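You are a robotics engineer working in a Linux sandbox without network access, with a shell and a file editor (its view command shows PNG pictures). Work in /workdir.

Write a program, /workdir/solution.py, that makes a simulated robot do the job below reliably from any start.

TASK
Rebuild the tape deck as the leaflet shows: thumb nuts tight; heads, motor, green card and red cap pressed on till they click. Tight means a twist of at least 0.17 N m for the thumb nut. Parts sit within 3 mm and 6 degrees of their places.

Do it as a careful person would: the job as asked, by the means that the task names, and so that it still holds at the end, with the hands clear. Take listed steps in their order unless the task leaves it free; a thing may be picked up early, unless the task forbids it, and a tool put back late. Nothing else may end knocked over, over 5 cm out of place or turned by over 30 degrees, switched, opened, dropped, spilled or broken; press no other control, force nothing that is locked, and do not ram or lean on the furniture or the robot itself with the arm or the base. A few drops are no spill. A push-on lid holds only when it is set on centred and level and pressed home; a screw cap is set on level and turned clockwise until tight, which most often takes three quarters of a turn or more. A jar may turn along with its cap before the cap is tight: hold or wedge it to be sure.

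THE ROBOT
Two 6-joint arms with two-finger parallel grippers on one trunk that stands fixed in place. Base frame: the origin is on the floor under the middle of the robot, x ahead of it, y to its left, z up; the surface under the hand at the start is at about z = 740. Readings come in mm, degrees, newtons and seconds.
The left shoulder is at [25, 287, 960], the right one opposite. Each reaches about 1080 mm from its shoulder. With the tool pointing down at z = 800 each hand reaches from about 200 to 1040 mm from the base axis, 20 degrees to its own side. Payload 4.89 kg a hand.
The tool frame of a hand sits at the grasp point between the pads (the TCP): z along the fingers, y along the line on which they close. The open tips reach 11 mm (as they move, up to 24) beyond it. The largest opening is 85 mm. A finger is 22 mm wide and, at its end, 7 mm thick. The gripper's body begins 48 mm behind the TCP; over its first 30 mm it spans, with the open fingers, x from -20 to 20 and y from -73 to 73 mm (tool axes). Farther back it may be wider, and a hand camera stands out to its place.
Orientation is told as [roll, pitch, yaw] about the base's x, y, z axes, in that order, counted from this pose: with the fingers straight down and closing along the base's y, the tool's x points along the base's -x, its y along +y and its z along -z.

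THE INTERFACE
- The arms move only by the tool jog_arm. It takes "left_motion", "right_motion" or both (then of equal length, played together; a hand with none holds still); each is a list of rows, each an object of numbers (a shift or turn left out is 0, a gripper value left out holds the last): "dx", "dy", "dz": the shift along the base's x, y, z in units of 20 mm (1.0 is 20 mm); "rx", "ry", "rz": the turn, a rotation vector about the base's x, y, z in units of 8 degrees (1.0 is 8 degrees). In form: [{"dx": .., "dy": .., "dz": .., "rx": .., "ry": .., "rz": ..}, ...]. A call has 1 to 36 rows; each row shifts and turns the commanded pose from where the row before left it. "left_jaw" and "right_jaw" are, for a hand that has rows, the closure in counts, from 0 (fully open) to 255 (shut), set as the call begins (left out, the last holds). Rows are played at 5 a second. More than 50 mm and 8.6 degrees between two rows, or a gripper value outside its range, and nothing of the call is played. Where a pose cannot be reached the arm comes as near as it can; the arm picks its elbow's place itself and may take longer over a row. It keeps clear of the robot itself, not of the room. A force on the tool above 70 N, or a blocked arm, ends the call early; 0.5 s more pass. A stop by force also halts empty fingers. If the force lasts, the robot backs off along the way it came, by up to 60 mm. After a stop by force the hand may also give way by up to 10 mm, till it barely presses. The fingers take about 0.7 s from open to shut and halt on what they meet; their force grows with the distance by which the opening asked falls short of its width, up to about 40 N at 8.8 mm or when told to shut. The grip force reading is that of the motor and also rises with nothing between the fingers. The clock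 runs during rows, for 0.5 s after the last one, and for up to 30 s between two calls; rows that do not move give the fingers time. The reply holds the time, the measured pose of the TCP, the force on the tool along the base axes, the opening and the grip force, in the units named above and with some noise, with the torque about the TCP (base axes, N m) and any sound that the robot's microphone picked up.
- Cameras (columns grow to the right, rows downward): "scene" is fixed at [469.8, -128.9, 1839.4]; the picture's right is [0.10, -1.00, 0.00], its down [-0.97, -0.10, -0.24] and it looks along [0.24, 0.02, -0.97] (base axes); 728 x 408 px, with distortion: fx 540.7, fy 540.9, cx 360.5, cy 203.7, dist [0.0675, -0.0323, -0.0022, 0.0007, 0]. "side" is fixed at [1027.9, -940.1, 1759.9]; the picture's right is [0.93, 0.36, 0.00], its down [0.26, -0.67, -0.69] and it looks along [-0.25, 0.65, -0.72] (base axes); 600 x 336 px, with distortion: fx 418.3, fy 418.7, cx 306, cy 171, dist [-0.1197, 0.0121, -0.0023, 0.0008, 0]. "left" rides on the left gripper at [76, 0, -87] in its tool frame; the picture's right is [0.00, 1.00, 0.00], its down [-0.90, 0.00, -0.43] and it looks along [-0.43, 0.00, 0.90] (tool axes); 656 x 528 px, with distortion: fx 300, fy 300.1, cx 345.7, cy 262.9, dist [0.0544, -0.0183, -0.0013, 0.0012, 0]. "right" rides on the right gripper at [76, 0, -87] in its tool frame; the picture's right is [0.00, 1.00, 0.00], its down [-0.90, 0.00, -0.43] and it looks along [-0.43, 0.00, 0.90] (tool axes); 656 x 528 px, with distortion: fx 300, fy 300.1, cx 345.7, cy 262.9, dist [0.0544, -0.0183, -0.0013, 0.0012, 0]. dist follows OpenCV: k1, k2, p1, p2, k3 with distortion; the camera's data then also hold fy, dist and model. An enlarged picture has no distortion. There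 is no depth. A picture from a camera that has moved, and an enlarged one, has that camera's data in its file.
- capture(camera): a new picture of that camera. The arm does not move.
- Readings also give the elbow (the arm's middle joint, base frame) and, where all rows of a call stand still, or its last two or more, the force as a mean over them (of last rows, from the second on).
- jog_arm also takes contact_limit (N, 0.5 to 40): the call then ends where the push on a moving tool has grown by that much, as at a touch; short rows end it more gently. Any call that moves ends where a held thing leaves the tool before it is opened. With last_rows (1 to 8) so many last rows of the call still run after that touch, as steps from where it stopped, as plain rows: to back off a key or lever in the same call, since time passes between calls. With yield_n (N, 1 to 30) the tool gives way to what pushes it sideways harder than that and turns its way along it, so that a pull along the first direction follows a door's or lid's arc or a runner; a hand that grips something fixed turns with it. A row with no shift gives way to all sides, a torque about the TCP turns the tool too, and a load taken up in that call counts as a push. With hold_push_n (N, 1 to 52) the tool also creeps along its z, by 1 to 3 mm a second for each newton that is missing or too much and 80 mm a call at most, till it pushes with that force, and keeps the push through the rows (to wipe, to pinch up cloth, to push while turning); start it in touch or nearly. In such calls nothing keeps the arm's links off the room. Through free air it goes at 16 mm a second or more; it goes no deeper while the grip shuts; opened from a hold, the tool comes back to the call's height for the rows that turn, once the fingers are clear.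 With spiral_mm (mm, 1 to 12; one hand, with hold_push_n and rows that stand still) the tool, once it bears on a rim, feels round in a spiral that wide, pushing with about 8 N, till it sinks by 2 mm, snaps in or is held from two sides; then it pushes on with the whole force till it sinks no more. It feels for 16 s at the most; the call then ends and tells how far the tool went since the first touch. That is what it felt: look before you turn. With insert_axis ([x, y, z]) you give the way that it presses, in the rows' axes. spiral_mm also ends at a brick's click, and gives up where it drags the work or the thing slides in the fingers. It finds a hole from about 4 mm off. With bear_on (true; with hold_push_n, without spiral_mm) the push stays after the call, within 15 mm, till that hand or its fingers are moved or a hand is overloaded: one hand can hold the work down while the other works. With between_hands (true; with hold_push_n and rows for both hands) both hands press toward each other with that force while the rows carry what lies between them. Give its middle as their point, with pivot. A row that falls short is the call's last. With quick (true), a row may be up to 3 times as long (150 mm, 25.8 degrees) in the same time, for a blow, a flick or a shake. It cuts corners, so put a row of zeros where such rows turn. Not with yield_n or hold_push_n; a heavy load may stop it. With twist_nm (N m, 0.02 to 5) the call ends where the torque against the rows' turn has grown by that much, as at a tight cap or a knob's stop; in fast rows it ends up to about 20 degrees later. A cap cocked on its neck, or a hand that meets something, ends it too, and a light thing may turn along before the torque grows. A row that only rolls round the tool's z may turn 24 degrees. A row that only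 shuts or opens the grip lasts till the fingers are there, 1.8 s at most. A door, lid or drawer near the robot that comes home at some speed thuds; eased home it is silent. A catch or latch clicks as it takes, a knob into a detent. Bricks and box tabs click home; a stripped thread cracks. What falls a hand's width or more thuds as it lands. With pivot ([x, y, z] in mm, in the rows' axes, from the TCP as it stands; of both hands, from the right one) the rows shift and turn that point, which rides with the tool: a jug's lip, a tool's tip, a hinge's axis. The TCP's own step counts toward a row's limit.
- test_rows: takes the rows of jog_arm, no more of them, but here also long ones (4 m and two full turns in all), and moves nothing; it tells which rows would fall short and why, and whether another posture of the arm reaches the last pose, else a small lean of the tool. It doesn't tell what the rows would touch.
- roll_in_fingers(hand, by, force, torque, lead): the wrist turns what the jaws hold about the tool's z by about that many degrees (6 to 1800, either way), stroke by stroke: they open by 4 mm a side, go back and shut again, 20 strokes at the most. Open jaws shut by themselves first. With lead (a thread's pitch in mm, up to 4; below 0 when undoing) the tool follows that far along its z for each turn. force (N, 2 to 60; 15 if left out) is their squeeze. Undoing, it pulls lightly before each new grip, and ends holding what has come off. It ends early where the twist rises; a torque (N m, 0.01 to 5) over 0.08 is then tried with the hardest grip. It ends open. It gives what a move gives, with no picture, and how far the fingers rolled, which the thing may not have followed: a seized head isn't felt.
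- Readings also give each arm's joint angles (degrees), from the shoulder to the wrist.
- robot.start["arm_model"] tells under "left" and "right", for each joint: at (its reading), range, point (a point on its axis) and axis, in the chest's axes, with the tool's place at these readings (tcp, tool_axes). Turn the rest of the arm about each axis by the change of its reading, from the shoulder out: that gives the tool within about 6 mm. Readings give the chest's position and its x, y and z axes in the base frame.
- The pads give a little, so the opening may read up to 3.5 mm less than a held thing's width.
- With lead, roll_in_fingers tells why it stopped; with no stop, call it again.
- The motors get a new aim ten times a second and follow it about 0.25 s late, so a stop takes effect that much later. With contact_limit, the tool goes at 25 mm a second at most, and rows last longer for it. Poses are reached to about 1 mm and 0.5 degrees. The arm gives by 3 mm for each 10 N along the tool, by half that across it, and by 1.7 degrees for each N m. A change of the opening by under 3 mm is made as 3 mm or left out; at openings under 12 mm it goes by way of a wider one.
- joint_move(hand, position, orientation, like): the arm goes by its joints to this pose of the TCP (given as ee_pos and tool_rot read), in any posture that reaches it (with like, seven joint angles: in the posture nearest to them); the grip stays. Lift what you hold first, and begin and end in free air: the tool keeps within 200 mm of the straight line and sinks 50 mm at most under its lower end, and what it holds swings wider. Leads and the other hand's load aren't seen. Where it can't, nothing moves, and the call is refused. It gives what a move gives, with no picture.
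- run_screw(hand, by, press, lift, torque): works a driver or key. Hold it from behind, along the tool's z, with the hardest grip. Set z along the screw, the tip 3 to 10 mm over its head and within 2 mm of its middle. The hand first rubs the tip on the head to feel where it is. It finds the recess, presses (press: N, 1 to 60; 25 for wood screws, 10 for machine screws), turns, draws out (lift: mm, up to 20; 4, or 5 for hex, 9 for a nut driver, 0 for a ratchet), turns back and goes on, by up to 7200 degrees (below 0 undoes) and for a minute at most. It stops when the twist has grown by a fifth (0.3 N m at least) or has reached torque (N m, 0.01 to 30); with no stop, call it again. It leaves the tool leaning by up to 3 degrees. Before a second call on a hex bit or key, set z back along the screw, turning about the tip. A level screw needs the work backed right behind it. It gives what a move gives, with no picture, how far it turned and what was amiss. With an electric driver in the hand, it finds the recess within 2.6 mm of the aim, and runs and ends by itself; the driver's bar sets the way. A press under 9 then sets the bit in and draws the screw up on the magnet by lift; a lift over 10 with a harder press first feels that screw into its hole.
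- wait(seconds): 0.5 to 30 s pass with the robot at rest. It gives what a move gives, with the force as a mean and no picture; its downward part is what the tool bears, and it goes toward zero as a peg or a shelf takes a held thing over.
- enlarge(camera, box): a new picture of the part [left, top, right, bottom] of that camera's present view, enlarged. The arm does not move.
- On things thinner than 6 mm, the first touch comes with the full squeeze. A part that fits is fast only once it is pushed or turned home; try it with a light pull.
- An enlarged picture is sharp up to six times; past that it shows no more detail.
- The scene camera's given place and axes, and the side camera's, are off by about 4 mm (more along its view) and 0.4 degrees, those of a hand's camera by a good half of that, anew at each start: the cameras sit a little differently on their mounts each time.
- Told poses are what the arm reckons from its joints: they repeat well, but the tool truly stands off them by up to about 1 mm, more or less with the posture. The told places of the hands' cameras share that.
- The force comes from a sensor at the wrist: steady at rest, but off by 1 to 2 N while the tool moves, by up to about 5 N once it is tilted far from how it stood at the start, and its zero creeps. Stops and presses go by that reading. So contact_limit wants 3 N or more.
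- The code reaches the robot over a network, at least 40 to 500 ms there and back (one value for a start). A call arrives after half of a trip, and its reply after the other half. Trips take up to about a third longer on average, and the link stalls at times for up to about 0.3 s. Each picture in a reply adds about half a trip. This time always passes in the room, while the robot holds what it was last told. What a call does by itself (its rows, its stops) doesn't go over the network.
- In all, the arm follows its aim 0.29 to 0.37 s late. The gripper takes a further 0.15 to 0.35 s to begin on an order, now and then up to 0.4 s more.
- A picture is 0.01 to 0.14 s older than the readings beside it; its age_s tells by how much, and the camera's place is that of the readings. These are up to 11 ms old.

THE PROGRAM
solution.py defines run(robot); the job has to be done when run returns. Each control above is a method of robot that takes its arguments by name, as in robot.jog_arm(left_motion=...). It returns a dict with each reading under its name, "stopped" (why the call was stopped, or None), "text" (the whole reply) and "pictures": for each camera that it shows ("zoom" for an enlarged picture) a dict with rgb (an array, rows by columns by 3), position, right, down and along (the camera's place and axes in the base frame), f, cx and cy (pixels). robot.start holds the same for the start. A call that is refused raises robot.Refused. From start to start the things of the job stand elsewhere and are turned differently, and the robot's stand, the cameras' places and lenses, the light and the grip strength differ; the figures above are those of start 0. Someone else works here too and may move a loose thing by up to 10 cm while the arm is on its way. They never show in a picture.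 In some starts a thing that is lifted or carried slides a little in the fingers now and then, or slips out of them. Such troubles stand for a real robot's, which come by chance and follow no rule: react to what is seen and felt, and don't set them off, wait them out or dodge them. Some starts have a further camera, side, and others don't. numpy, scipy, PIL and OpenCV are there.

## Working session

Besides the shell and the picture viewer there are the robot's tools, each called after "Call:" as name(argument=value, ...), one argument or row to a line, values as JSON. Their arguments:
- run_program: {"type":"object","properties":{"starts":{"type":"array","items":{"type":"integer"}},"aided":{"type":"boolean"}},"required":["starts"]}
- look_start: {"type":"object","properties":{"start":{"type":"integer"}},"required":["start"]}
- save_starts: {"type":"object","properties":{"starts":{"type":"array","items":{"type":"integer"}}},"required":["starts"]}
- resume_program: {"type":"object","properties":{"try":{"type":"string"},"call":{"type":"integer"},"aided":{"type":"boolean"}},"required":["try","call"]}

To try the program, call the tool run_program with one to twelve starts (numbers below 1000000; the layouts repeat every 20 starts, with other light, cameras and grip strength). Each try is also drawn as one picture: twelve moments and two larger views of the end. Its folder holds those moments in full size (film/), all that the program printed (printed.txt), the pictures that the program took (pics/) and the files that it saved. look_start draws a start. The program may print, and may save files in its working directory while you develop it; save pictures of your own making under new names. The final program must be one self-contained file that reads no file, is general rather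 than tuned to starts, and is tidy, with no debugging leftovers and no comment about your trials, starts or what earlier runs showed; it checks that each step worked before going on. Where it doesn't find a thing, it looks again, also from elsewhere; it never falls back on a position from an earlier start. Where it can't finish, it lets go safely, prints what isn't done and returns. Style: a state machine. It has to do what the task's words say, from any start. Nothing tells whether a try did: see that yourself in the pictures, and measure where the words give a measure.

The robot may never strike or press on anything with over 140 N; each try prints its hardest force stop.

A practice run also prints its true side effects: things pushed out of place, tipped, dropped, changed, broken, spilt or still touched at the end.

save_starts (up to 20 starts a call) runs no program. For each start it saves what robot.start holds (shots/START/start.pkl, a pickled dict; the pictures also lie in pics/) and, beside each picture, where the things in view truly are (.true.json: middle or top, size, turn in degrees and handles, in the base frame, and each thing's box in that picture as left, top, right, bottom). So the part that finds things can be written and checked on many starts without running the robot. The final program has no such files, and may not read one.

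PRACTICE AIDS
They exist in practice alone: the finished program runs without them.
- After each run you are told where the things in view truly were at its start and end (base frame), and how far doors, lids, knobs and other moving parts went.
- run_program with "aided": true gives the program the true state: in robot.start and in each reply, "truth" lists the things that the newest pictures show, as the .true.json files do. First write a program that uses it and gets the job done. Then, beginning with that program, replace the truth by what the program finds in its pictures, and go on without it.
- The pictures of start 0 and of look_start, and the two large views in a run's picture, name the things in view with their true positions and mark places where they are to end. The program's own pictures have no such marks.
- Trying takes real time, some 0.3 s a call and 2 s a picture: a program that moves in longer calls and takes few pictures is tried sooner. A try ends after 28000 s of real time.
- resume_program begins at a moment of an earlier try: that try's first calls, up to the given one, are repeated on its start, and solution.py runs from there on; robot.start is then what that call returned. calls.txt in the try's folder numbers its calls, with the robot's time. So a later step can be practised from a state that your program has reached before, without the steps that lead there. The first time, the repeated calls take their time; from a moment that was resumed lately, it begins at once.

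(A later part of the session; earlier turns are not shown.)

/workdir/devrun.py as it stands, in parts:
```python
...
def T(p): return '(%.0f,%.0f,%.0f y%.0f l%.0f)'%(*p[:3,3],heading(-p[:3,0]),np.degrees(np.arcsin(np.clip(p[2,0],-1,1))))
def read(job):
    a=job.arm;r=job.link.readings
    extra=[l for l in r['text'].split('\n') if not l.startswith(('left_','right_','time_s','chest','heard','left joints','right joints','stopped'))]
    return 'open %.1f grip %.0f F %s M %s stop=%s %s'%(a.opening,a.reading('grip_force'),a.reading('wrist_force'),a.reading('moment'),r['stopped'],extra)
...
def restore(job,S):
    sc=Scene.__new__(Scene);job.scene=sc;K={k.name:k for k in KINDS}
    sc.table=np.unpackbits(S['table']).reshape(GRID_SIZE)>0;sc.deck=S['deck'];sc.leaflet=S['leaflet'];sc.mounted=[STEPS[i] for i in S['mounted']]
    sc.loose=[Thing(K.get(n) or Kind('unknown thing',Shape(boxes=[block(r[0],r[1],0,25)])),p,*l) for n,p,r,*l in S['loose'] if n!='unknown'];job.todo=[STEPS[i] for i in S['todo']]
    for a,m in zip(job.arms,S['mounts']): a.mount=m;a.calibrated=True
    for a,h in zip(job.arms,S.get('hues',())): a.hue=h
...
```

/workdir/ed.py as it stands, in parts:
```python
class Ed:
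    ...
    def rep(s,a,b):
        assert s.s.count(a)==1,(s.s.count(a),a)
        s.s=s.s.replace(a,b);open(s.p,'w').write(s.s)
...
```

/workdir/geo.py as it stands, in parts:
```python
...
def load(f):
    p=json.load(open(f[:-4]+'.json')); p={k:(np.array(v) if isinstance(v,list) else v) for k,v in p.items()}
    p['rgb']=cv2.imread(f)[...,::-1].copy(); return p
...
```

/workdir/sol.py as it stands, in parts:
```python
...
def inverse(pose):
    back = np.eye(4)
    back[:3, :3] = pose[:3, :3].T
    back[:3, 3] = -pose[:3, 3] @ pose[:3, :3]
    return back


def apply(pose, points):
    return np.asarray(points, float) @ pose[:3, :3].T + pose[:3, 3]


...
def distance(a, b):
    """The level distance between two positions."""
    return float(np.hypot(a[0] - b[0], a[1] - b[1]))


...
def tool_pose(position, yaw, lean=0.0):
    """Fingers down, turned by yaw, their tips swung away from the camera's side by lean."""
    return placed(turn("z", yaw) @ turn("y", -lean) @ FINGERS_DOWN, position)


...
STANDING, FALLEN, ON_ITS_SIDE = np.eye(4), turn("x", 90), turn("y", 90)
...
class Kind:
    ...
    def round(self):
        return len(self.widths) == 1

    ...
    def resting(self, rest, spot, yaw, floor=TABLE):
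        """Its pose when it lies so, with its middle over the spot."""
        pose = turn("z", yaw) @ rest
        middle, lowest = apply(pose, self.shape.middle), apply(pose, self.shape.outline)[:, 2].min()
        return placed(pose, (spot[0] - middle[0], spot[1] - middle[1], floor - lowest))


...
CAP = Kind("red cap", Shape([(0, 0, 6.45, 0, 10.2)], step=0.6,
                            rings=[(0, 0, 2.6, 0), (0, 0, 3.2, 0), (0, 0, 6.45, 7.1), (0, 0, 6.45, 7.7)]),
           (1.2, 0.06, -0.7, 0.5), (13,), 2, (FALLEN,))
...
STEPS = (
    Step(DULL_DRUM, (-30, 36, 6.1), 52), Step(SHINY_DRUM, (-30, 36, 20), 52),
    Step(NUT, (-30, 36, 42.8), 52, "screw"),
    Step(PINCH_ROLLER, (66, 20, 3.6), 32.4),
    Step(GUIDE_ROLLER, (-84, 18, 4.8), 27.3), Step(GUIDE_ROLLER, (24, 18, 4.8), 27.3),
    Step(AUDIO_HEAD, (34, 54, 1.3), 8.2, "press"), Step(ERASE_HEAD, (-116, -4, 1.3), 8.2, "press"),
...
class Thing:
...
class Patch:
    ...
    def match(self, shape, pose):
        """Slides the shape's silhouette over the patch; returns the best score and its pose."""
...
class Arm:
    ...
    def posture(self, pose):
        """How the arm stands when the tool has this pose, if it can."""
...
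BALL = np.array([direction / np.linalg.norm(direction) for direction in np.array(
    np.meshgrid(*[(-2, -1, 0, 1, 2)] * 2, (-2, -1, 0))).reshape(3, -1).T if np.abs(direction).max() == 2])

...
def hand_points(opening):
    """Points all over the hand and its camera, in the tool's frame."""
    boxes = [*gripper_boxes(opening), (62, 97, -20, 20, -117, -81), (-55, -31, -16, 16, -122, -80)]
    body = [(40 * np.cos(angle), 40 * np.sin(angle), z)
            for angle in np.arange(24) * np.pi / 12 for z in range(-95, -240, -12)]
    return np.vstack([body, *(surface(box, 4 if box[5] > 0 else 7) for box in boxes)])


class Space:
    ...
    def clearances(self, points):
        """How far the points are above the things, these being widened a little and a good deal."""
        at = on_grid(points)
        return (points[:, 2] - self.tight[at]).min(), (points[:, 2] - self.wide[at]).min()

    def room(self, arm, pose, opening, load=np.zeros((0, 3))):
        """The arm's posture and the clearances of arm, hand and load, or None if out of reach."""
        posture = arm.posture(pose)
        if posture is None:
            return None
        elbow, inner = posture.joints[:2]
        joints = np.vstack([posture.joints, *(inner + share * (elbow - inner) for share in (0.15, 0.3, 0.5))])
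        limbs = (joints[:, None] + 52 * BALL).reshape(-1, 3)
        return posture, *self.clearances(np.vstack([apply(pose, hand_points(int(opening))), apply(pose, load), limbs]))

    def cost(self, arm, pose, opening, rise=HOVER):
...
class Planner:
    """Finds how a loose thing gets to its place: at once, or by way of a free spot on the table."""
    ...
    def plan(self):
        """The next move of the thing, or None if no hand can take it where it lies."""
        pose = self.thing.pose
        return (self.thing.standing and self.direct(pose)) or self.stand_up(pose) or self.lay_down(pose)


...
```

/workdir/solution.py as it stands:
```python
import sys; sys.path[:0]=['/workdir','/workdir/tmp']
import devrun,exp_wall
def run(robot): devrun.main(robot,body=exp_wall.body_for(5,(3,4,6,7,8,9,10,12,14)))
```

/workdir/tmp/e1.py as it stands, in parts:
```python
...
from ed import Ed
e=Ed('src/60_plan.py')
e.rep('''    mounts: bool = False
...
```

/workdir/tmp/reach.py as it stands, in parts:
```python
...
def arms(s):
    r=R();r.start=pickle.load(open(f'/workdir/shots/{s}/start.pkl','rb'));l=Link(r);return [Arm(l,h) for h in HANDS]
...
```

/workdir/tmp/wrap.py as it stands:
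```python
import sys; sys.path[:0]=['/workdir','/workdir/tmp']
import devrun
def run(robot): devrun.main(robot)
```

```bash
cd /workdir && cat > tmp/t_fore.py <<'E'
import sys,glob,pickle;sys.path[:0]=['/workdir','/workdir/tmp']
import devrun
from sol import *
from reach import arms
A=arms(0);a=A[0]
print(a.link.readings['arm_model']['left'])
class J: pass
for run,pos,yaw,lean in (('036_start109',(790,167,761),120,65),('036_start111',(817,213,761),120,65),('028_start63',(733,-135,761),-150,65)):
    for s in (1,-1):
        p=tool_pose(pos,yaw,s*lean)
        if p[2,0]>0: break
    po=a.posture(p);print(run,devrun.T(p),po.joints.round(),po.stretch,po.azimuth,po.twist,'along',p[:3,2].round(2))
    ck=sorted(glob.glob('/workdir/runs/%s/ck/*.pkl'%run),key=lambda f:int(f.split('/')[-1][:-4]))[0]
    S=pickle.load(open(ck,'rb'));print('  deck',S['deck'][:3,3].round(),'leaflet',S['leaflet'][:3,3].round())
E
python tmp/t_fore.py; grep -h "plan " runs/0[23]*/log.txt | grep -E "l-?(5[5-9]|6[0-9])\)" | awk '{print $2,$5,$6,$7,$8,$9,$10}' | sort | uniq | wc -l
```

```text
{'at': [14.9, 7.18, 0.0, 97.94, 105.18, 90.05, 14.94], 'range': [[-170.0, 170.0], [-95.0, 112.0], [0.0, 0.0], [2.0, 164.0], [-66.0, 273.0], [-170.0, 170.0], [-175.0, 175.0]], 'point': [[60.0, 420.0, 0.0], [24.5, 286.6, 0.0], [24.5, 286.6, 0.0], [109.6, 399.6, 421.7], [475.2, 302.3, 319.4], [442.6, 179.5, 319.4], [539.3, 153.9, 219.5]], 'axis': [[0.0, 0.0, -1.0], [0.2571, 0.9664, 0.0], [0.0, 0.0, 0.0], [0.2571, 0.9664, 0.0], [-0.2571, -0.9664, 0.0], [0.9664, -0.2571, 0.0009], [-0.0011, -0.0007, 1.0]], 'slides': [False, False, False, False, False, False, False], 'tcp': [539.5, 154.0, 77.4], 'tool_axes': [[-1.0, -0.0006, -0.0011], [-0.0006, 1.0, 0.0007], [0.0011, 0.0007, -1.0]]}
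036_start109 (790,167,761 y120 l65) [[ 434.  463. 1158.]
 [ 590.  474.  798.]
 [ 605.  348.  798.]
 [ 692.  358.  873.]] 556.7809956935326 6.605689023260286 135.67007569915143 along [ 0.45 -0.78 -0.42]
  deck [ 736. -113.  764.] leaflet [ 922. -127.  740.]
036_start111 (817,213,761 y120 l65) [[ 431.  488. 1156.]
 [ 604.  513.  805.]
 [ 627.  388.  805.]
 [ 719.  405.  872.]] 573.676623773172 10.433085332628243 130.06474805447127 along [ 0.45 -0.78 -0.42]
  deck [780.   4. 764.] leaflet [959.  34. 740.]
028_start63 (733,-135,761 y-150 l65) [[ 355.  129. 1055.]
 [ 570.  -93.  814.]
 [ 481. -184.  814.]
 [ 552. -254.  871.]] 738.3722509401247 -44.60544979074529 -123.08498230473035 along [ 0.78  0.45 -0.42]
  deck [800.  86. 764.] leaflet [994. 121. 740.]
57
```

```bash
cd /workdir && cat > tmp/t_fore2.py <<'E'
import sys,glob,pickle,re;sys.path[:0]=['/workdir','/workdir/tmp']
import devrun
from sol import *
from reach import arms
A=arms(0);out=[]
for f in sorted(glob.glob('runs/0[23]*/log.txt')):
    L=open(f).read().split('\n')
    for i,l in enumerate(L):
        m=re.match(r'  plan (\w+) \S+ \S+ \((.*?)\) \((.*?)\)',l)
        if not m: continue
        a=A[m.group(1)=='right']
        for k,g in enumerate(m.groups()[1:]):
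            x,y,z,yaw,lean=map(float,re.findall(r'-?\d+',g))
            p=tool_pose((x,y,z),yaw,lean)
            if p[2,0]*lean<0: p=tool_pose((x,y,z),yaw,-lean)
            po=a.posture(p)
            if po is not None and po.joints[1,2]<850:
                e,n=po.joints[:2];put=[q for q in L[i+1:i+9] if q.startswith('   put')]
                out.append((n[2],f.split('/')[1],'pick put'.split()[k],g,n.round(),round((n-e)[2]/392,2),'BLOCKED' if put and k and 'blocked' in put[0] else '' if put else 'noput'))
for o in sorted(out,key=lambda o:o[0])[:40]: print(*o[1:])
S=pickle.load(open(sorted(glob.glob('runs/028_start63/ck/*.pkl'),key=lambda f:abs(int(f.split('/')[-1][:-4])-250))[0],'rb'))
print([(n,p[:3,3].round()) for n,p,*_ in S['loose'] if distance(p[:3,3],(570,-93))<170])
E
python tmp/t_fore2.py
```

```text
030_start69 pick 601,-398,760 y-152 l66 [ 275. -564.  788.] -0.96 
036_start109 put 790,167,761 y120 l65 [590. 474. 798.] -0.92 BLOCKED
036_start111 put 817,213,761 y120 l65 [604. 513. 805.] -0.89 BLOCKED
031_start74 pick 835,125,766 y-180 l60 [649. -12. 805.] -0.64 
028_start63 put 733,-135,761 y-150 l65 [570. -93. 814.] -0.61 BLOCKED
028_start64 put 712,157,761 y150 l65 [553. 114. 819.] -0.6 
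028_start64 put 711,158,761 y150 l65 [552. 115. 819.] -0.6 
031_start71 put 687,-208,763 y-150 l65 [ 535. -164.  831.] -0.52 
034_start111 put 687,-208,763 y-150 l65 [ 535. -164.  831.] -0.52 
028_start63 pick 970,204,797 y-10 l-60 [722. 370. 832.] -0.73 noput
030_start70 put 631,200,771 y0 l-53 [405. 337. 837.] -1.0 
030_start68 put 584,375,772 y-0 l-53 [297. 480. 839.] -0.97 
030_start70 put 609,175,772 y-0 l-53 [393. 314. 839.] -1.0 
030_start69 put 584,-400,772 y-0 l-53 [ 288. -497.  840.] -0.97 
031_start74 put 631,-250,765 y-0 l-50 [ 393. -382.  844.] -1.0 
027_start61 pick 677,193,764 y3 l-50 [456. 322. 844.] -0.98 
033_start78 put 584,166,765 y30 l-50 [458. -65. 845.] -0.89 
[('thumb nut', array([ 610., -247.,  740.])), ('motor', array([588., -82., 752.]))]
```

```bash
cd /workdir && cp sol.py tmp/sol_old.py && python - <<'E'
from ed import Ed
e=Ed('src/60_plan.py')
e.rep('''    np.meshgrid(*[(-2, -1, 0, 1, 2)] * 2, (-2, -1, 0))).reshape(3, -1).T if np.abs(direction).max() == 2])''',
'''    list(product(range(-3, 4), range(-3, 4), range(-3, 1)))) if np.abs(direction).max() == 3])''')
e.rep('''        elbow, inner = posture.joints[:2]
        joints = np.vstack([posture.joints, *(inner + share * (elbow - inner) for share in (0.15, 0.3, 0.5))])
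        limbs = (joints[:, None] + 52 * BALL).reshape(-1, 3)
        return posture, *self.clearances(np.vstack([apply(pose, hand_points(int(opening))), apply(pose, load), limbs]))
''','''        elbow, inner, *wrist = posture.joints
        limbs = self.clearances(np.vstack([joint + 52 * BALL for joint in wrist] + [
            inner + share * (elbow - inner) + 76 * BALL for share in (0, 0.15, 0.3, 0.5, 1)]))[1]
        tight, wide = self.clearances(apply(pose, np.vstack([hand_points(int(opening)), load])))
        return posture, min(tight, limbs), min(wide, limbs)
''')
E
sh build.sh
cat > tmp/t_plans.py <<'E'
"""plans for every part of recorded scenes: python tmp/t_plans.py module"""
import sys,time,pickle,glob,importlib;sys.path[:0]=['/workdir','/workdir/tmp']
sys.modules['sol']=importlib.import_module(sys.argv[1])
import devrun
from sol import *
from reach import arms
class J: pass
seen=set()
for d in sorted(glob.glob('/workdir/runs/03[46]*')+glob.glob('/workdir/runs/02[078]*')+glob.glob('/workdir/runs/031*')+glob.glob('/workdir/runs/019*'),reverse=True):
    s=int(d.split('start')[1])%20;cks=sorted(glob.glob(d+'/ck/*.pkl'),key=lambda f:int(f.split('/')[-1][:-4]))
    if s in seen or not cks: continue
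    seen.add(s);j=J();j.arms=arms(s)
    try: devrun.restore(j,pickle.load(open(cks[0],'rb')))
    except Exception as x: print(d,x);continue
    sc=j.scene;out=[];t0=time.time()
    for st in STEPS:
        ts=[t for t in sc.loose if t.kind is st.kind]
        if not ts: out.append('?');sc.mounted.append(st);continue
        t=ts[0];tot=0;n=0
        for n in range(1,5):
            p=Planner(sc,j.arms,t,st).plan()
            if p is None: tot=np.inf;break
            tot+=p.cost
            if p.mounts: break
            g=p.put@inverse(p.pick)@t.pose
            if st.kind is CAP: g=CAP.resting(STANDING,g[:2,3],0)
            sc.loose.remove(t);t=Thing(st.kind,g,1);sc.loose.append(t)
        out.append('%d:%.0f'%(n,tot));sc.loose.remove(t);sc.mounted.append(st)
    print('%2d'%s,' '.join(out),'%.0fs'%(time.time()-t0),flush=True)
E
(python tmp/t_plans.py sol_old > tmp/c1.txt 2>&1 & python tmp/t_plans.py sol > tmp/c2.txt 2>&1; wait); paste -d'\n' tmp/c1.txt tmp/c2.txt
```

```text
12 1:1 1:0 1:1 1:0 1:1 1:0 2:8 2:6 1:3 2:10 2:6 1:0 1:1 1:0 1:3 1:1 1:1 2:4 1:1 3s
12 1:1 1:0 1:1 1:0 1:1 1:0 2:8 2:6 1:3 2:10 2:6 1:0 1:1 1:0 1:3 1:1 1:1 2:4 1:1 3s
11 1:1 2:4 2:6 1:0 1:2 1:1 2:9 2:6 1:3 2:9 2:8 1:0 1:1 1:0 1:3 2:5 1:3 1:0 1:0 3s
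11 1:1 2:4 2:6 1:0 1:2 1:1 2:9 2:6 1:3 2:9 2:8 1:0 1:1 1:0 1:3 2:5 1:3 1:0 1:0 4s
 9 1:2 ? 1:1 1:2 1:1 1:2 2:8 2:7 1:5 2:9 2:6 1:1 1:0 1:1 2:7 1:1 1:2 1:1 2:5 3s
 9 1:2 ? 1:1 1:2 1:1 1:2 2:8 2:7 1:5 2:9 2:6 1:1 1:0 1:1 2:7 1:1 1:2 1:1 2:5 4s
 8 1:0 1:1 1:0 1:0 1:2 1:0 2:9 2:6 1:2 2:10 2:7 1:0 1:1 1:0 1:2 1:0 1:1 1:3 1:0 2s
 8 1:0 1:1 1:0 1:0 1:2 1:0 2:9 2:6 1:2 2:10 2:7 1:0 1:1 1:0 1:2 1:0 1:1 1:3 1:0 2s
 7 1:0 1:0 1:0 1:1 1:3 1:2 2:9 2:8 1:3 2:10 2:8 1:0 1:1 1:0 1:0 1:1 1:4 1:0 1:1 2s
 7 1:0 1:0 1:0 1:1 1:3 1:2 2:9 2:8 1:3 2:10 2:8 1:0 1:1 1:0 1:0 1:1 1:4 1:0 1:1 2s
 6 1:0 1:0 1:0 1:0 1:1 1:0 3:10 2:6 1:3 2:9 2:7 1:0 1:0 1:0 1:3 1:0 1:1 1:0 1:0 2s
 6 1:0 1:0 1:0 1:0 1:1 1:0 3:10 2:6 1:3 2:9 2:7 1:0 1:0 1:0 1:3 1:0 1:1 1:0 1:0 2s
14 2:3 1:1 1:1 1:1 1:1 1:1 2:9 2:7 2:8 2:12 2:7 2:5 1:1 2:4 1:3 1:3 1:2 2:6 1:1 8s
14 2:3 1:1 1:1 1:1 1:1 1:1 2:9 2:7 2:8 2:12 2:7 2:5 1:1 2:4 1:3 1:3 1:2 2:6 1:1 8s
13 1:0 1:0 1:1 1:1 1:1 1:0 2:8 2:6 1:3 2:10 2:6 1:0 1:1 1:1 1:4 1:1 1:2 1:2 1:0 2s
13 1:0 1:0 1:1 1:1 1:1 1:0 2:8 2:6 1:3 2:10 2:6 1:0 1:1 1:1 1:4 1:1 1:2 1:2 1:0 2s
10 1:0 1:0 1:1 1:1 1:1 1:1 2:9 2:6 1:3 2:10 2:6 1:1 1:1 1:0 1:3 1:0 1:1 1:1 1:0 2s
10 1:0 1:0 1:1 1:1 1:1 1:1 2:9 2:6 1:3 2:10 2:6 1:1 1:1 1:0 1:3 1:0 1:1 1:1 1:0 2s
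 4 2:3 1:0 1:1 1:0 1:1 1:0 2:8 2:8 1:2 2:9 2:7 1:1 1:2 2:3 1:3 1:1 1:1 1:2 1:0 3s
 4 2:3 1:0 1:1 1:0 1:1 1:0 2:8 2:8 1:2 2:9 2:7 1:1 1:2 2:3 1:3 1:1 1:1 1:2 1:0 3s
16 1:0 1:1 1:0 1:0 1:1 1:1 2:8 2:7 1:2 2:9 2:6 1:1 1:1 1:0 1:2 1:1 1:2 1:0 1:1 2s
16 1:0 1:1 1:0 1:0 1:1 1:1 2:8 2:7 1:2 2:9 2:6 1:1 1:1 1:0 1:2 1:1 1:2 1:0 1:1 2s
15 1:3 1:0 1:2 2:4 1:1 1:1 2:9 2:7 1:3 2:11 2:7 1:0 1:1 1:0 1:3 1:2 1:2 1:2 2:5 3s
15 1:3 1:0 1:2 2:4 1:1 1:1 2:9 2:7 1:3 2:11 2:7 1:0 1:1 1:0 1:3 1:2 1:2 1:2 2:5 3s
 5 1:0 1:0 1:1 1:0 1:3 1:0 2:9 2:9 1:2 2:11 2:8 1:1 1:1 1:1 1:3 1:0 1:1 1:0 1:0 2s
 5 1:0 1:0 1:1 1:0 1:3 1:0 2:9 2:9 1:2 2:11 2:8 1:1 1:1 1:1 1:3 1:0 1:1 1:0 1:0 2s
 3 1:1 2:3 1:3 1:1 2:3 1:1 2:21 2:6 1:1 2:10 2:8 1:0 1:3 1:2 1:3 1:0 1:3 2:4 1:2 5s
 3 1:1 2:3 1:3 1:1 2:3 1:1 2:20 2:6 1:1 2:10 2:8 1:0 1:3 1:2 1:3 1:0 1:3 2:4 1:2 5s
 2 1:1 1:0 1:0 1:1 1:0 1:0 2:8 3:7 1:2 2:10 2:7 1:0 1:0 1:1 1:2 1:0 1:1 1:2 1:0 2s
 2 1:1 1:0 1:0 1:1 1:0 1:0 2:8 3:7 1:2 2:10 2:7 1:0 1:0 1:1 1:2 1:0 1:1 1:2 1:0 2s
 1 2:13 1:1 2:3 1:0 1:1 2:5 2:8 2:12 2:8 2:11 2:6 2:6 1:0 1:0 2:7 2:3 1:3 2:5 1:3 20s
 1 2:13 1:1 2:3 1:0 1:1 2:5 2:8 2:12 2:8 2:11 2:6 2:6 1:0 1:0 2:7 2:3 1:3 2:5 1:3 21s
 0 1:2 1:1 1:2 1:0 2:7 1:2 2:9 2:9 1:2 3:15 2:6 2:3 1:0 1:1 1:1 1:1 1:1 1:1 1:0 5s
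 0 1:2 1:1 1:2 1:0 2:7 1:2 2:9 2:9 1:2 3:15 2:6 2:3 1:0 1:1 1:1 1:1 1:1 1:1 1:0 5s
19 1:1 1:0 1:0 1:1 1:1 1:inf 2:9 2:6 1:2 2:9 2:6 1:0 1:1 1:0 1:2 1:0 1:1 1:1 1:0 3s
19 1:1 1:0 1:0 1:1 1:1 1:inf 2:9 2:6 1:2 2:9 2:6 1:0 1:1 1:0 1:2 1:0 1:1 1:1 1:0 3s
18 1:0 1:0 1:0 1:0 1:0 1:1 2:9 2:6 1:2 3:12 2:18 1:0 1:1 1:0 1:2 1:0 1:2 1:0 1:0 2s
18 1:0 1:0 1:0 1:0 1:0 1:1 2:9 2:6 1:2 3:12 2:18 1:0 1:1 1:0 1:2 1:0 1:2 1:0 1:0 2s
17 1:0 1:0 1:0 1:1 1:1 1:1 3:9 2:7 1:2 2:10 2:6 2:7 1:0 1:0 1:2 1:0 1:1 1:2 1:0 3s
17 1:0 1:0 1:0 1:1 1:1 1:1 3:9 2:7 1:2 2:10 2:6 2:7 1:0 1:0 1:2 1:0 1:1 1:2 1:0 3s
```

```bash
cd /workdir && grep -n -E "^== (choose|approach|search|survey|inspect|pick)|TROUBLE|plan " runs/027_start59/log.txt | grep -A1 -i "guide" | cut -c1-170 | head -30; python - <<'E'
import pickle,glob
for d in ('027_start59','033_start79'):
    f=sorted(glob.glob('/workdir/runs/%s/ck/*.pkl'%d),key=lambda f:int(f.split('/')[-1][:-4]))[0]
    S=pickle.load(open(f,'rb'));print(d,S['deck'][:3,3].round(),S['leaflet'][:3,3].round(),[(n,p[:3,3].round().tolist(),round(p[2,2],1),round(l,2)) for n,p,r,l in S['loose'] if 'guide' in n or 'unk' in n])
E
```

```text
110:== choose [guide roller] call 137 t=423 real=459
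111:== approach [guide roller] call 137 t=423 real=460
113:== pick [guide roller] call 139 t=427 real=463
114:  plan left 0.3 w13 (473,108,769 y-0 l-0) (644,183,798 y-74 l-0) mounts
133:== choose [guide roller] call 158 t=460 real=504
134:== approach [guide roller] call 158 t=460 real=504
136:== pick [guide roller] call 161 t=469 real=510
137:  plan right 0.2 w13 (538,-366,769 y-0 l-0) (646,75,798 y76 l0) mounts
027_start59 [627.  99. 764.] [790.  79. 740.] [('guide roller', [538.0, -367.0, 740.0], np.float64(1.0), 0.99), ('guide roller', [485.0, -270.0, 746.0], np.float64(0.0), 0.67), ('guide roller', [472.0, 109.0, 740.0], np.float64(1.0), 0.85)]
033_start79 [627.  98. 764.] [789.  78. 740.] [('guide roller', [538.0, -366.0, 740.0], np.float64(1.0), 0.96), ('guide roller', [473.0, 108.0, 740.0], np.float64(1.0), 0.93)]
```

```bash
cd /workdir && cp tmp/wrap.py solution.py && cat scan.py | head -40
```

```text
import glob,re,sys,numpy as np
for f in sorted(g for p in sys.argv[1:] for g in glob.glob('/workdir/runs/'+p+'*/log.txt')):
    out=[];st=k=c=None;clicks=0;nips=[]
    for l in open(f):
        m=re.match(r'== (\w+) \[(.*?)\] call (\d+)',l)
        if m:
            st,k,c=m.groups()
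            if st in('push','retake','find_deck','give_up') or (st=='survey' and c!='0'): out.append(f'{c} {st.upper()} {k}')
            continue
        tag=f'{c} {k[:9] if k else ""}:'
        if 'TROUBLE' in l: out.append(tag+' '+re.sub(r' open [\d.]+ grip.*','',l.strip()[8:])[:70])
        elif 'DOUBT' in l or 'Traceback' in l: out.append(tag+l.strip()[:30])
        elif l.startswith('   spiral'): out.append(tag+' spiral '+(re.search(r'first touch: (\[.*?\])',l) or [0,'?'])[1])
        elif 'SOUND' in l:
            if 'snap' in l or 'click' in l: clicks+=1
            else: out.append(tag+l.strip()[5:50])
        elif l.startswith('   nipped'): nips.append(re.search(r'M \[.*, (.*?)\]',l)[1]+('' if 'stop=stopped' in l else '!'))
        elif l.startswith('  mount'):
            s=np.array(re.search(r'support \[(.*?)\]',l)[1].split(),float)
            if s.min()<.6: out.append('cal %s'%s)
        elif ' deck change' in l:
            s=float(l.split()[-1])
            if s<.6 and st=='aim': out.append(tag+' deck %.2f'%s)
        elif re.match(r'  #\d+ pre ',l):
            v=np.array(re.search(r'\[(.*?)\]',l)[1].split(),float)
            if np.hypot(*v[:2])>2: out.append(tag+' pre %s'%v)
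    print(f.split('/')[-2],'clicks',clicks,'nips',' '.join(nips));[print('    ',o) for o in out]
```

Call:
run_program(
  starts=[115,116,117,118,119,120,121,122,123,125],
)

```text
start 115: the program ran to its end; ended at 1631 s after 582 calls; force stops 0; side effects: none; picture: runs/037_start115/film.png
truly, at the start (base frame, mm): deck chassis middle [775.0, -108.0, 779.0], turned -94.0 degrees; dull drum half middle [811.0, 357.0, 752.0], turned -102.0 degrees; shiny drum half middle [748.0, -327.0, 751.0], turned -30.0 degrees; large cam gear middle [833.0, 168.0, 749.0], turned 163.0 degrees; reel table middle [635.0, -303.0, 751.0], turned 94.0 degrees; reel table middle [711.0, 163.0, 751.0], turned 147.0 degrees; idler gear middle [833.0, -502.0, 748.0], turned -70.0 degrees; small gear middle [573.0, 30.0, 748.0], turned 33.0 degrees; guide roller middle [835.0, -388.0, 750.0], turned -123.0 degrees; guide roller middle [713.0, 103.0, 750.0], turned -48.0 degrees; pinch roller middle [917.0, -98.0, 751.0], turned 100.0 degrees; bridge bar middle [637.0, -118.0, 744.0], turned -90.0 degrees; roller cap middle [582.0, -93.0, 745.0], turned -129.0 degrees; loading motor middle [950.0, -399.0, 752.0], turned -2.0 degrees; erase head middle [595.0, -169.0, 747.0], turned -171.0 degrees; audio head middle [714.0, -507.0, 748.0], turned 24.0 degrees
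truly, at the end (base frame, mm): deck chassis middle [775.0, -107.0, 779.0], turned -94.0 degrees; dull drum half middle [813.0, -80.0, 782.0], turned 105.0 degrees; shiny drum half middle [814.0, -80.0, 795.0], turned 72.0 degrees; large cam gear middle [712.0, -202.0, 775.0], turned 129.0 degrees; reel table middle [724.0, -38.0, 777.0], turned 61.0 degrees; reel table middle [718.0, -127.0, 777.0], turned 113.0 degrees; idler gear middle [721.0, -83.0, 774.0], turned 1.0 degrees; small gear middle [751.0, -210.0, 774.0], turned 15.0 degrees; guide roller middle [792.0, -132.0, 779.0], turned 29.0 degrees; guide roller middle [799.0, -24.0, 779.0], turned 24.0 degrees; pinch roller middle [791.0, -175.0, 779.0], turned 80.0 degrees; bridge bar middle [858.0, -112.0, 804.0], turned -94.0 degrees; roller cap middle [791.0, -174.0, 796.0], turned -115.0 degrees; loading motor middle [791.0, -219.0, 783.0], turned -127.0 degrees; erase head middle [779.0, 9.0, 778.0], turned 87.0 degrees; audio head middle [827.0, -145.0, 778.0], turned 86.0 degrees
The tape deck is rebuilt.

start 116: the program ran to its end; ended at 1497 s after 574 calls; force stops 1, the hardest at 70 N; side effects: none; picture: runs/037_start116/film.png
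truly, at the start (base frame, mm): deck chassis middle [642.0, -104.0, 779.0], turned -88.0 degrees; dull drum half middle [674.0, 103.0, 752.0], turned 81.0 degrees; shiny drum half middle [516.0, -526.0, 751.0], turned 145.0 degrees; large cam gear middle [796.0, 193.0, 749.0], turned 171.0 degrees; reel table middle [692.0, -344.0, 751.0], turned 0.0 degrees; reel table middle [868.0, 288.0, 751.0], turned -130.0 degrees; idler gear middle [794.0, -499.0, 748.0], turned 85.0 degrees; small gear middle [626.0, 331.0, 748.0], turned -97.0 degrees; guide roller middle [720.0, -461.0, 750.0], turned -34.0 degrees; guide roller middle [726.0, 197.0, 750.0], turned 64.0 degrees; pinch roller middle [610.0, -309.0, 751.0], turned 36.0 degrees; bridge bar middle [504.0, -41.0, 744.0], turned -90.0 degrees; roller cap middle [612.0, 248.0, 745.0], turned 87.0 degrees; loading motor middle [723.0, -504.0, 752.0], turned -79.0 degrees; erase head middle [436.0, 176.0, 747.0], turned 120.0 degrees; audio head middle [536.0, -392.0, 748.0], turned -89.0 degrees
truly, at the end (base frame, mm): deck chassis middle [642.0, -104.0, 779.0], turned -88.0 degrees; dull drum half middle [677.0, -72.0, 782.0], turned -157.0 degrees; shiny drum half middle [677.0, -72.0, 795.0], turned 162.0 degrees; large cam gear middle [588.0, -204.0, 775.0], turned 173.0 degrees; reel table middle [584.0, -40.0, 777.0], turned -43.0 degrees; reel table middle [587.0, -130.0, 777.0], turned -172.0 degrees; idler gear middle [585.0, -84.0, 774.0], turned 147.0 degrees; small gear middle [628.0, -208.0, 774.0], turned -140.0 degrees; guide roller middle [661.0, -127.0, 779.0], turned -47.0 degrees; guide roller middle [657.0, -19.0, 779.0], turned 6.0 degrees; pinch roller middle [664.0, -169.0, 779.0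], turned 18.0 degrees; bridge bar middle [724.0, -101.0, 804.0], turned 92.0 degrees; roller cap middle [664.0, -169.0, 796.0], turned 64.0 degrees; loading motor middle [668.0, -213.0, 783.0], turned 167.0 degrees; erase head middle [634.0, 12.0, 779.0], turned -88.0 degrees; audio head middle [697.0, -136.0, 778.0], turned -88.0 degrees
The tape deck is rebuilt.

start 117: the program ran to its end; ended at 1624 s after 571 calls; force stops 0; side effects: none; picture: runs/037_start117/film.png
truly, at the start (base frame, mm): deck chassis middle [722.0, -16.0, 779.0], turned -82.0 degrees; dull drum half middle [536.0, 243.0, 752.0], turned -76.0 degrees; shiny drum half middle [751.0, -442.0, 751.0], turned 15.0 degrees; large cam gear middle [668.0, 350.0, 749.0], turned 12.0 degrees; reel table middle [605.0, -262.0, 751.0], turned -55.0 degrees; reel table middle [978.0, 200.0, 751.0], turned -79.0 degrees; idler gear middle [719.0, -248.0, 748.0], turned -47.0 degrees; small gear middle [507.0, 128.0, 748.0], turned -78.0 degrees; guide roller middle [479.0, -288.0, 750.0], turned 83.0 degrees; guide roller middle [701.0, 239.0, 750.0], turned 76.0 degrees; pinch roller middle [473.0, -324.0, 751.0], turned -157.0 degrees; bridge bar middle [573.0, -65.0, 744.0], turned -90.0 degrees; roller cap middle [776.0, 201.0, 745.0], turned 100.0 degrees; loading motor middle [686.0, -325.0, 752.0], turned -54.0 degrees; erase head middle [525.0, -5.0, 747.0], turned -70.0 degrees; audio head middle [794.0, -194.0, 748.0], turned 85.0 degrees
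truly, at the end (base frame, mm): deck chassis middle [722.0, -16.0, 779.0], turned -82.0 degrees; dull drum half middle [754.0, 19.0, 782.0], turned 37.0 degrees; shiny drum half middle [754.0, 19.0, 795.0], turned 37.0 degrees; large cam gear middle [678.0, -120.0, 775.0], turned -26.0 degrees; reel table middle [658.0, 42.0, 777.0], turned -92.0 degrees; reel table middle [670.0, -47.0, 777.0], turned -55.0 degrees; idler gear middle [664.0, -3.0, 774.0], turned 20.0 degrees; small gear middle [719.0, -121.0, 774.0], turned -100.0 degrees; guide roller middle [743.0, -37.0, 779.0], turned 151.0 degrees; guide roller middle [728.0, 70.0, 779.0], turned -6.0 degrees; pinch roller middle [750.0, -78.0, 779.0], turned -160.0 degrees; bridge bar middle [803.0, -4.0, 804.0], turned 97.0 degrees; roller cap middle [751.0, -78.0, 796.0], turned 82.0 degrees; loading motor middle [759.0, -122.0, 783.0], turned 158.0 degrees; erase head middle [702.0, 99.0, 779.0], turned -82.0 degrees; audio head middle [780.0, -42.0, 778.0], turned 98.0 degrees
The tape deck is rebuilt.

start 118: the program ran to its end; ended at 1957 s after 699 calls; force stops 0; side effects: none; picture: runs/037_start118/film.png
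truly, at the start (base frame, mm): deck chassis middle [650.0, -114.0, 779.0], turned -90.0 degrees; dull drum half middle [779.0, 83.0, 752.0], turned 115.0 degrees; shiny drum half middle [723.0, -460.0, 751.0], turned 117.0 degrees; large cam gear middle [476.0, 244.0, 749.0], turned -67.0 degrees; reel table middle [643.0, -340.0, 751.0], turned -100.0 degrees; reel table middle [668.0, 118.0, 751.0], turned -57.0 degrees; idler gear middle [473.0, -385.0, 748.0], turned 16.0 degrees; small gear middle [765.0, 295.0, 748.0], turned -89.0 degrees; guide roller middle [498.0, -252.0, 750.0], turned 22.0 degrees; guide roller middle [595.0, 263.0, 750.0], turned 5.0 degrees; pinch roller middle [489.0, -328.0, 751.0], turned 145.0 degrees; bridge bar middle [498.0, -41.0, 744.0], turned -92.0 degrees; roller cap middle [523.0, 146.0, 745.0], turned 82.0 degrees; loading motor middle [798.0, -198.0, 752.0], turned 125.0 degrees; erase head middle [558.0, 85.0, 747.0], turned 155.0 degrees; audio head middle [523.0, -578.0, 748.0], turned 147.0 degrees
truly, at the end (base frame, mm): deck chassis middle [650.0, -113.0, 779.0], turned -90.0 degrees; dull drum half middle [686.0, -84.0, 782.0], turned -125.0 degrees; shiny drum half middle [686.0, -83.0, 795.0], turned 131.0 degrees; large cam gear middle [592.0, -211.0, 775.0], turned -68.0 degrees; reel table middle [594.0, -47.0, 777.0], turned -130.0 degrees; reel table middle [594.0, -138.0, 777.0], turned -12.0 degrees; idler gear middle [594.0, -93.0, 774.0], turned 174.0 degrees; small gear middle [633.0, -218.0, 774.0], turned -134.0 degrees; guide roller middle [668.0, -29.0, 779.0], turned -43.0 degrees; guide roller middle [668.0, -138.0, 779.0], turned 124.0 degrees; pinch roller middle [670.0, -179.0, 779.0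], turned 146.0 degrees; bridge bar middle [732.0, -114.0, 804.0], turned 90.0 degrees; roller cap middle [670.0, -179.0, 796.0], turned 134.0 degrees; loading motor middle [672.0, -223.0, 783.0], turned 157.0 degrees; erase head middle [646.0, 3.0, 779.0], turned -90.0 degrees; audio head middle [704.0, -147.0, 778.0], turned 90.0 degrees
The tape deck is rebuilt.

start 119: the program ran to its end; ended at 1529 s after 531 calls; force stops 0; side effects: none; picture: runs/037_start119/film.png
truly, at the start (base frame, mm): deck chassis middle [627.0, 98.0, 779.0], turned -90.0 degrees; dull drum half middle [694.0, 509.0, 752.0], turned 174.0 degrees; shiny drum half middle [604.0, -166.0, 751.0], turned -3.0 degrees; large cam gear middle [482.0, 425.0, 749.0], turned 45.0 degrees; reel table middle [476.0, -91.0, 751.0], turned -141.0 degrees; reel table middle [590.0, 458.0, 751.0], turned -59.0 degrees; idler gear middle [821.0, -203.0, 748.0], turned -169.0 degrees; small gear middle [487.0, 218.0, 748.0], turned -170.0 degrees; guide roller middle [538.0, -366.0, 750.0], turned 66.0 degrees; guide roller middle [473.0, 108.0, 750.0], turned 18.0 degrees; pinch roller middle [386.0, -82.0, 751.0], turned -113.0 degrees; bridge bar middle [436.0, 129.0, 744.0], turned -89.0 degrees; roller cap middle [362.0, 303.0, 745.0], turned 25.0 degrees; loading motor middle [495.0, -267.0, 752.0], turned 61.0 degrees; erase head middle [473.0, 300.0, 747.0], turned 1.0 degrees; audio head middle [443.0, -171.0, 748.0], turned -10.0 degrees
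truly, at the end (base frame, mm): deck chassis middle [627.0, 99.0, 779.0], turned -90.0 degrees; dull drum half middle [663.0, 129.0, 782.0], turned 9.0 degrees; shiny drum half middle [663.0, 129.0, 795.0], turned -3.0 degrees; large cam gear middle [569.0, 1.0, 775.0], turned 15.0 degrees; reel table middle [571.0, 165.0, 777.0], turned -171.0 degrees; reel table middle [571.0, 74.0, 777.0], turned -73.0 degrees; idler gear middle [571.0, 120.0, 774.0], turned -123.0 degrees; small gear middle [610.0, -6.0, 774.0], turned 176.0 degrees; guide roller middle [645.0, 75.0, 779.0], turned 127.0 degrees; guide roller middle [645.0, 183.0, 779.0], turned -57.0 degrees; pinch roller middle [647.0, 33.0, 779.0], turned -82.0 degrees; bridge bar middle [708.0, 99.0, 804.0], turned 90.0 degrees; roller cap middle [647.0, 33.0, 796.0], turned 54.0 degrees; loading motor middle [650.0, -11.0, 783.0], turned -118.0 degrees; erase head middle [622.0, 215.0, 778.0], turned 90.0 degrees; audio head middle [681.0, 65.0, 778.0], turned -90.0 degrees
The tape deck is rebuilt.

start 120: the program ran to its end; ended at 1900 s after 658 calls; force stops 0; side effects: none; picture: runs/037_start120/film.png
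truly, at the start (base frame, mm): deck chassis middle [757.0, -58.0, 779.0], turned 179.0 degrees; dull drum half middle [862.0, 433.0, 752.0], turned 102.0 degrees; shiny drum half middle [850.0, -237.0, 751.0], turned 84.0 degrees; large cam gear middle [673.0, 372.0, 749.0], turned 135.0 degrees; reel table middle [872.0, -374.0, 751.0], turned 6.0 degrees; reel table middle [963.0, 279.0, 751.0], turned -162.0 degrees; idler gear middle [557.0, -418.0, 748.0], turned 36.0 degrees; small gear middle [693.0, 141.0, 748.0], turned 155.0 degrees; guide roller middle [808.0, -362.0, 750.0], turned 68.0 degrees; guide roller middle [868.0, 131.0, 750.0], turned -119.0 degrees; pinch roller middle [611.0, -306.0, 751.0], turned 43.0 degrees; bridge bar middle [554.0, -32.0, 744.0], turned 81.0 degrees; roller cap middle [679.0, 79.0, 745.0], turned -112.0 degrees; loading motor middle [645.0, -201.0, 752.0], turned -21.0 degrees; erase head middle [613.0, 199.0, 747.0], turned 112.0 degrees; audio head middle [766.0, -332.0, 748.0], turned 16.0 degrees
truly, at the end (base frame, mm): deck chassis middle [757.0, -58.0, 779.0], turned 179.0 degrees; dull drum half middle [787.0, -95.0, 782.0], turned 126.0 degrees; shiny drum half middle [787.0, -94.0, 795.0], turned 98.0 degrees; large cam gear middle [660.0, 2.0, 775.0], turned 103.0 degrees; reel table middle [824.0, -3.0, 777.0], turned -55.0 degrees; reel table middle [734.0, -1.0, 777.0], turned -43.0 degrees; idler gear middle [779.0, -2.0, 774.0], turned 110.0 degrees; small gear middle [654.0, -39.0, 774.0], turned 168.0 degrees; guide roller middle [732.0, -75.0, 779.0], turned 67.0 degrees; guide roller middle [841.0, -78.0, 779.0], turned -90.0 degrees; pinch roller middle [691.0, -77.0, 779.0], turned 61.0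 degrees; bridge bar middle [756.0, -140.0, 804.0], turned 179.0 degrees; roller cap middle [691.0, -77.0, 796.0], turned -39.0 degrees; loading motor middle [647.0, -78.0, 783.0], turned -161.0 degrees; erase head middle [873.0, -56.0, 778.0], turned -1.0 degrees; audio head middle [722.0, -111.0, 778.0], turned 179.0 degrees
The tape deck is rebuilt.

start 121: the program ran to its end; ended at 1603 s after 643 calls; force stops 0; side effects: none; picture: runs/037_start121/film.png
truly, at the start (base frame, mm): deck chassis middle [809.0, -75.0, 779.0], turned -88.0 degrees; dull drum half middle [1089.0, 176.0, 752.0], turned 161.0 degrees; shiny drum half middle [859.0, -352.0, 751.0], turned -115.0 degrees; large cam gear middle [825.0, 154.0, 749.0], turned 150.0 degrees; reel table middle [624.0, -440.0, 751.0], turned 141.0 degrees; reel table middle [1005.0, 277.0, 751.0], turned 97.0 degrees; idler gear middle [579.0, -161.0, 748.0], turned 106.0 degrees; small gear middle [792.0, 356.0, 748.0], turned 33.0 degrees; guide roller middle [788.0, -271.0, 750.0], turned 153.0 degrees; guide roller middle [711.0, 267.0, 750.0], turned 77.0 degrees; pinch roller middle [658.0, -364.0, 751.0], turned 152.0 degrees; bridge bar middle [647.0, -13.0, 744.0], turned -98.0 degrees; roller cap middle [843.0, 262.0, 745.0], turned 63.0 degrees; loading motor middle [629.0, -234.0, 752.0], turned -58.0 degrees; erase head middle [803.0, 233.0, 747.0], turned -16.0 degrees; audio head middle [770.0, -385.0, 748.0], turned 32.0 degrees
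truly, at the end (base frame, mm): deck chassis middle [808.0, -74.0, 779.0], turned -88.0 degrees; dull drum half middle [843.0, -43.0, 782.0], turned 148.0 degrees; shiny drum half middle [843.0, -43.0, 795.0], turned -98.0 degrees; large cam gear middle [755.0, -175.0, 775.0], turned 153.0 degrees; reel table middle [750.0, -11.0, 777.0], turned 158.0 degrees; reel table middle [753.0, -101.0, 777.0], turned 70.0 degrees; idler gear middle [752.0, -56.0, 774.0], turned 64.0 degrees; small gear middle [795.0, -179.0, 774.0], turned 35.0 degrees; guide roller middle [827.0, -98.0, 779.0], turned -159.0 degrees; guide roller middle [822.0, 11.0, 779.0], turned 3.0 degrees; pinch roller middle [831.0, -139.0, 779.0], turned 154.0 degrees; bridge bar middle [890.0, -71.0, 804.0], turned -87.0 degrees; roller cap middle [831.0, -139.0, 796.0], turned -130.0 degrees; loading motor middle [835.0, -183.0, 783.0], turned 152.0 degrees; erase head middle [799.0, 41.0, 778.0], turned 92.0 degrees; audio head middle [863.0, -106.0, 778.0], turned 92.0 degrees
The tape deck is rebuilt.

start 122: the program ran to its end; ended at 1441 s after 572 calls; force stops 0; side effects: none; picture: runs/037_start122/film.png
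truly, at the start (base frame, mm): deck chassis middle [710.0, -42.0, 779.0], turned -91.0 degrees; dull drum half middle [890.0, 205.0, 752.0], turned -8.0 degrees; shiny drum half middle [580.0, -354.0, 751.0], turned 80.0 degrees; large cam gear middle [784.0, 361.0, 749.0], turned -18.0 degrees; reel table middle [842.0, -363.0, 751.0], turned -131.0 degrees; reel table middle [690.0, 243.0, 751.0], turned -133.0 degrees; idler gear middle [630.0, -266.0, 748.0], turned 97.0 degrees; small gear middle [574.0, 114.0, 748.0], turned 116.0 degrees; guide roller middle [568.0, -277.0, 750.0], turned 178.0 degrees; guide roller middle [625.0, 143.0, 750.0], turned -40.0 degrees; pinch roller middle [823.0, -520.0, 751.0], turned 75.0 degrees; bridge bar middle [492.0, -3.0, 744.0], turned -83.0 degrees; roller cap middle [701.0, 348.0, 745.0], turned -101.0 degrees; loading motor middle [666.0, -472.0, 752.0], turned -44.0 degrees; erase head middle [843.0, 34.0, 747.0], turned 169.0 degrees; audio head middle [486.0, -248.0, 748.0], turned -113.0 degrees
truly, at the end (base frame, mm): deck chassis middle [710.0, -42.0, 779.0], turned -91.0 degrees; dull drum half middle [747.0, -13.0, 782.0], turned 81.0 degrees; shiny drum half middle [747.0, -13.0, 795.0], turned 94.0 degrees; large cam gear middle [650.0, -139.0, 775.0], turned -50.0 degrees; reel table middle [655.0, 25.0, 777.0], turned -177.0 degrees; reel table middle [653.0, -65.0, 777.0], turned -165.0 degrees; idler gear middle [655.0, -20.0, 774.0], turned 171.0 degrees; small gear middle [691.0, -146.0, 774.0], turned 93.0 degrees; guide roller middle [727.0, -67.0, 779.0], turned 177.0 degrees; guide roller middle [730.0, 41.0, 779.0], turned 33.0 degrees; pinch roller middle [728.0, -108.0, 779.0],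 turned 58.0 degrees; bridge bar middle [792.0, -44.0, 804.0], turned 88.0 degrees; roller cap middle [728.0, -109.0, 796.0], turned -180.0 degrees; loading motor middle [729.0, -153.0, 783.0], turned -122.0 degrees; erase head middle [708.0, 74.0, 778.0], turned 89.0 degrees; audio head middle [763.0, -77.0, 778.0], turned -90.0 degrees
The tape deck is rebuilt.

start 123: the program ran to its end; ended at 1619 s after 618 calls; force stops 0; side effects: none; picture: runs/037_start123/film.png
truly, at the start (base frame, mm): deck chassis middle [800.0, 86.0, 779.0], turned -90.0 degrees; dull drum half middle [919.0, 325.0, 752.0], turned -85.0 degrees; shiny drum half middle [930.0, -111.0, 751.0], turned 160.0 degrees; large cam gear middle [652.0, 179.0, 749.0], turned -99.0 degrees; reel table middle [806.0, -346.0, 751.0], turned 159.0 degrees; reel table middle [705.0, 440.0, 751.0], turned -11.0 degrees; idler gear middle [856.0, -247.0, 748.0], turned 53.0 degrees; small gear middle [866.0, 393.0, 748.0], turned 19.0 degrees; guide roller middle [935.0, 113.0, 750.0], turned -94.0 degrees; guide roller middle [814.0, 446.0, 750.0], turned -180.0 degrees; pinch roller middle [801.0, -180.0, 751.0], turned -125.0 degrees; bridge bar middle [594.0, 92.0, 744.0], turned -91.0 degrees; roller cap middle [855.0, 270.0, 745.0], turned -157.0 degrees; loading motor middle [601.0, -73.0, 752.0], turned 36.0 degrees; erase head middle [750.0, 328.0, 747.0], turned 65.0 degrees; audio head middle [931.0, 63.0, 748.0], turned -139.0 degrees
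truly, at the end (base frame, mm): deck chassis middle [800.0, 86.0, 779.0], turned -90.0 degrees; dull drum half middle [836.0, 116.0, 782.0], turned 35.0 degrees; shiny drum half middle [836.0, 116.0, 795.0], turned 131.0 degrees; large cam gear middle [742.0, -12.0, 775.0], turned -113.0 degrees; reel table middle [744.0, 153.0, 777.0], turned 84.0 degrees; reel table middle [744.0, 62.0, 777.0], turned -27.0 degrees; idler gear middle [744.0, 108.0, 774.0], turned 163.0 degrees; small gear middle [783.0, -18.0, 774.0], turned 3.0 degrees; guide roller middle [818.0, 170.0, 779.0], turned -124.0 degrees; guide roller middle [818.0, 62.0, 779.0], turned -179.0 degrees; pinch roller middle [820.0, 20.0, 779.0], turned -124.0 degrees; bridge bar middle [882.0, 87.0, 804.0], turned 90.0 degrees; roller cap middle [820.0, 20.0, 796.0], turned -141.0 degrees; loading motor middle [822.0, -24.0, 783.0], turned -119.0 degrees; erase head middle [796.0, 202.0, 779.0], turned 90.0 degrees; audio head middle [854.0, 52.0, 778.0], turned -91.0 degrees
The tape deck is rebuilt.

start 125: the program ran to its end; ended at 1437 s after 535 calls; force stops 0; side effects: none; picture: runs/037_start125/film.png
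truly, at the start (base frame, mm): deck chassis middle [711.0, -125.0, 779.0], turned 107.0 degrees; dull drum half middle [631.0, 96.0, 752.0], turned -75.0 degrees; shiny drum half middle [554.0, -469.0, 751.0], turned 12.0 degrees; large cam gear middle [697.0, 195.0, 749.0], turned 14.0 degrees; reel table middle [903.0, -530.0, 751.0], turned 154.0 degrees; reel table middle [823.0, 305.0, 751.0], turned -19.0 degrees; idler gear middle [814.0, -475.0, 748.0], turned 112.0 degrees; small gear middle [847.0, 207.0, 748.0], turned -24.0 degrees; guide roller middle [622.0, -430.0, 750.0], turned -33.0 degrees; guide roller middle [822.0, 97.0, 750.0], turned -41.0 degrees; pinch roller middle [461.0, 45.0, 751.0], turned 18.0 degrees; bridge bar middle [548.0, -120.0, 744.0], turned -90.0 degrees; roller cap middle [559.0, 164.0, 745.0], turned 40.0 degrees; loading motor middle [550.0, -311.0, 752.0], turned -109.0 degrees; erase head middle [721.0, 322.0, 747.0], turned -49.0 degrees; audio head middle [770.0, -383.0, 748.0], turned -163.0 degrees
truly, at the end (base frame, mm): deck chassis middle [711.0, -124.0, 779.0], turned 106.0 degrees; dull drum half middle [686.0, -163.0, 782.0], turned 46.0 degrees; shiny drum half middle [685.0, -163.0, 795.0], turned 29.0 degrees; large cam gear middle [739.0, -14.0, 775.0], turned 15.0 degrees; reel table middle [784.0, -172.0, 777.0], turned -160.0 degrees; reel table middle [758.0, -86.0, 777.0], turned -47.0 degrees; idler gear middle [771.0, -129.0, 774.0], turned 68.0 degrees; small gear middle [699.0, -20.0, 774.0], turned -52.0 degrees; guide roller middle [718.0, -210.0, 779.0], turned -122.0 degrees; guide roller middle [687.0, -107.0, 779.0], turned -114.0 degrees; pinch roller middle [674.0, -66.0, 779.0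], turned 20.0 degrees; bridge bar middle [633.0, -147.0, 804.0], turned -73.0 degrees; roller cap middle [673.0, -66.0, 797.0], turned 40.0 degrees; loading motor middle [659.0, -25.0, 783.0], turned 166.0 degrees; erase head middle [748.0, -234.0, 778.0], turned 106.0 degrees; audio head middle [650.0, -107.0, 779.0], turned -74.0 degrees
The tape deck is rebuilt.
```

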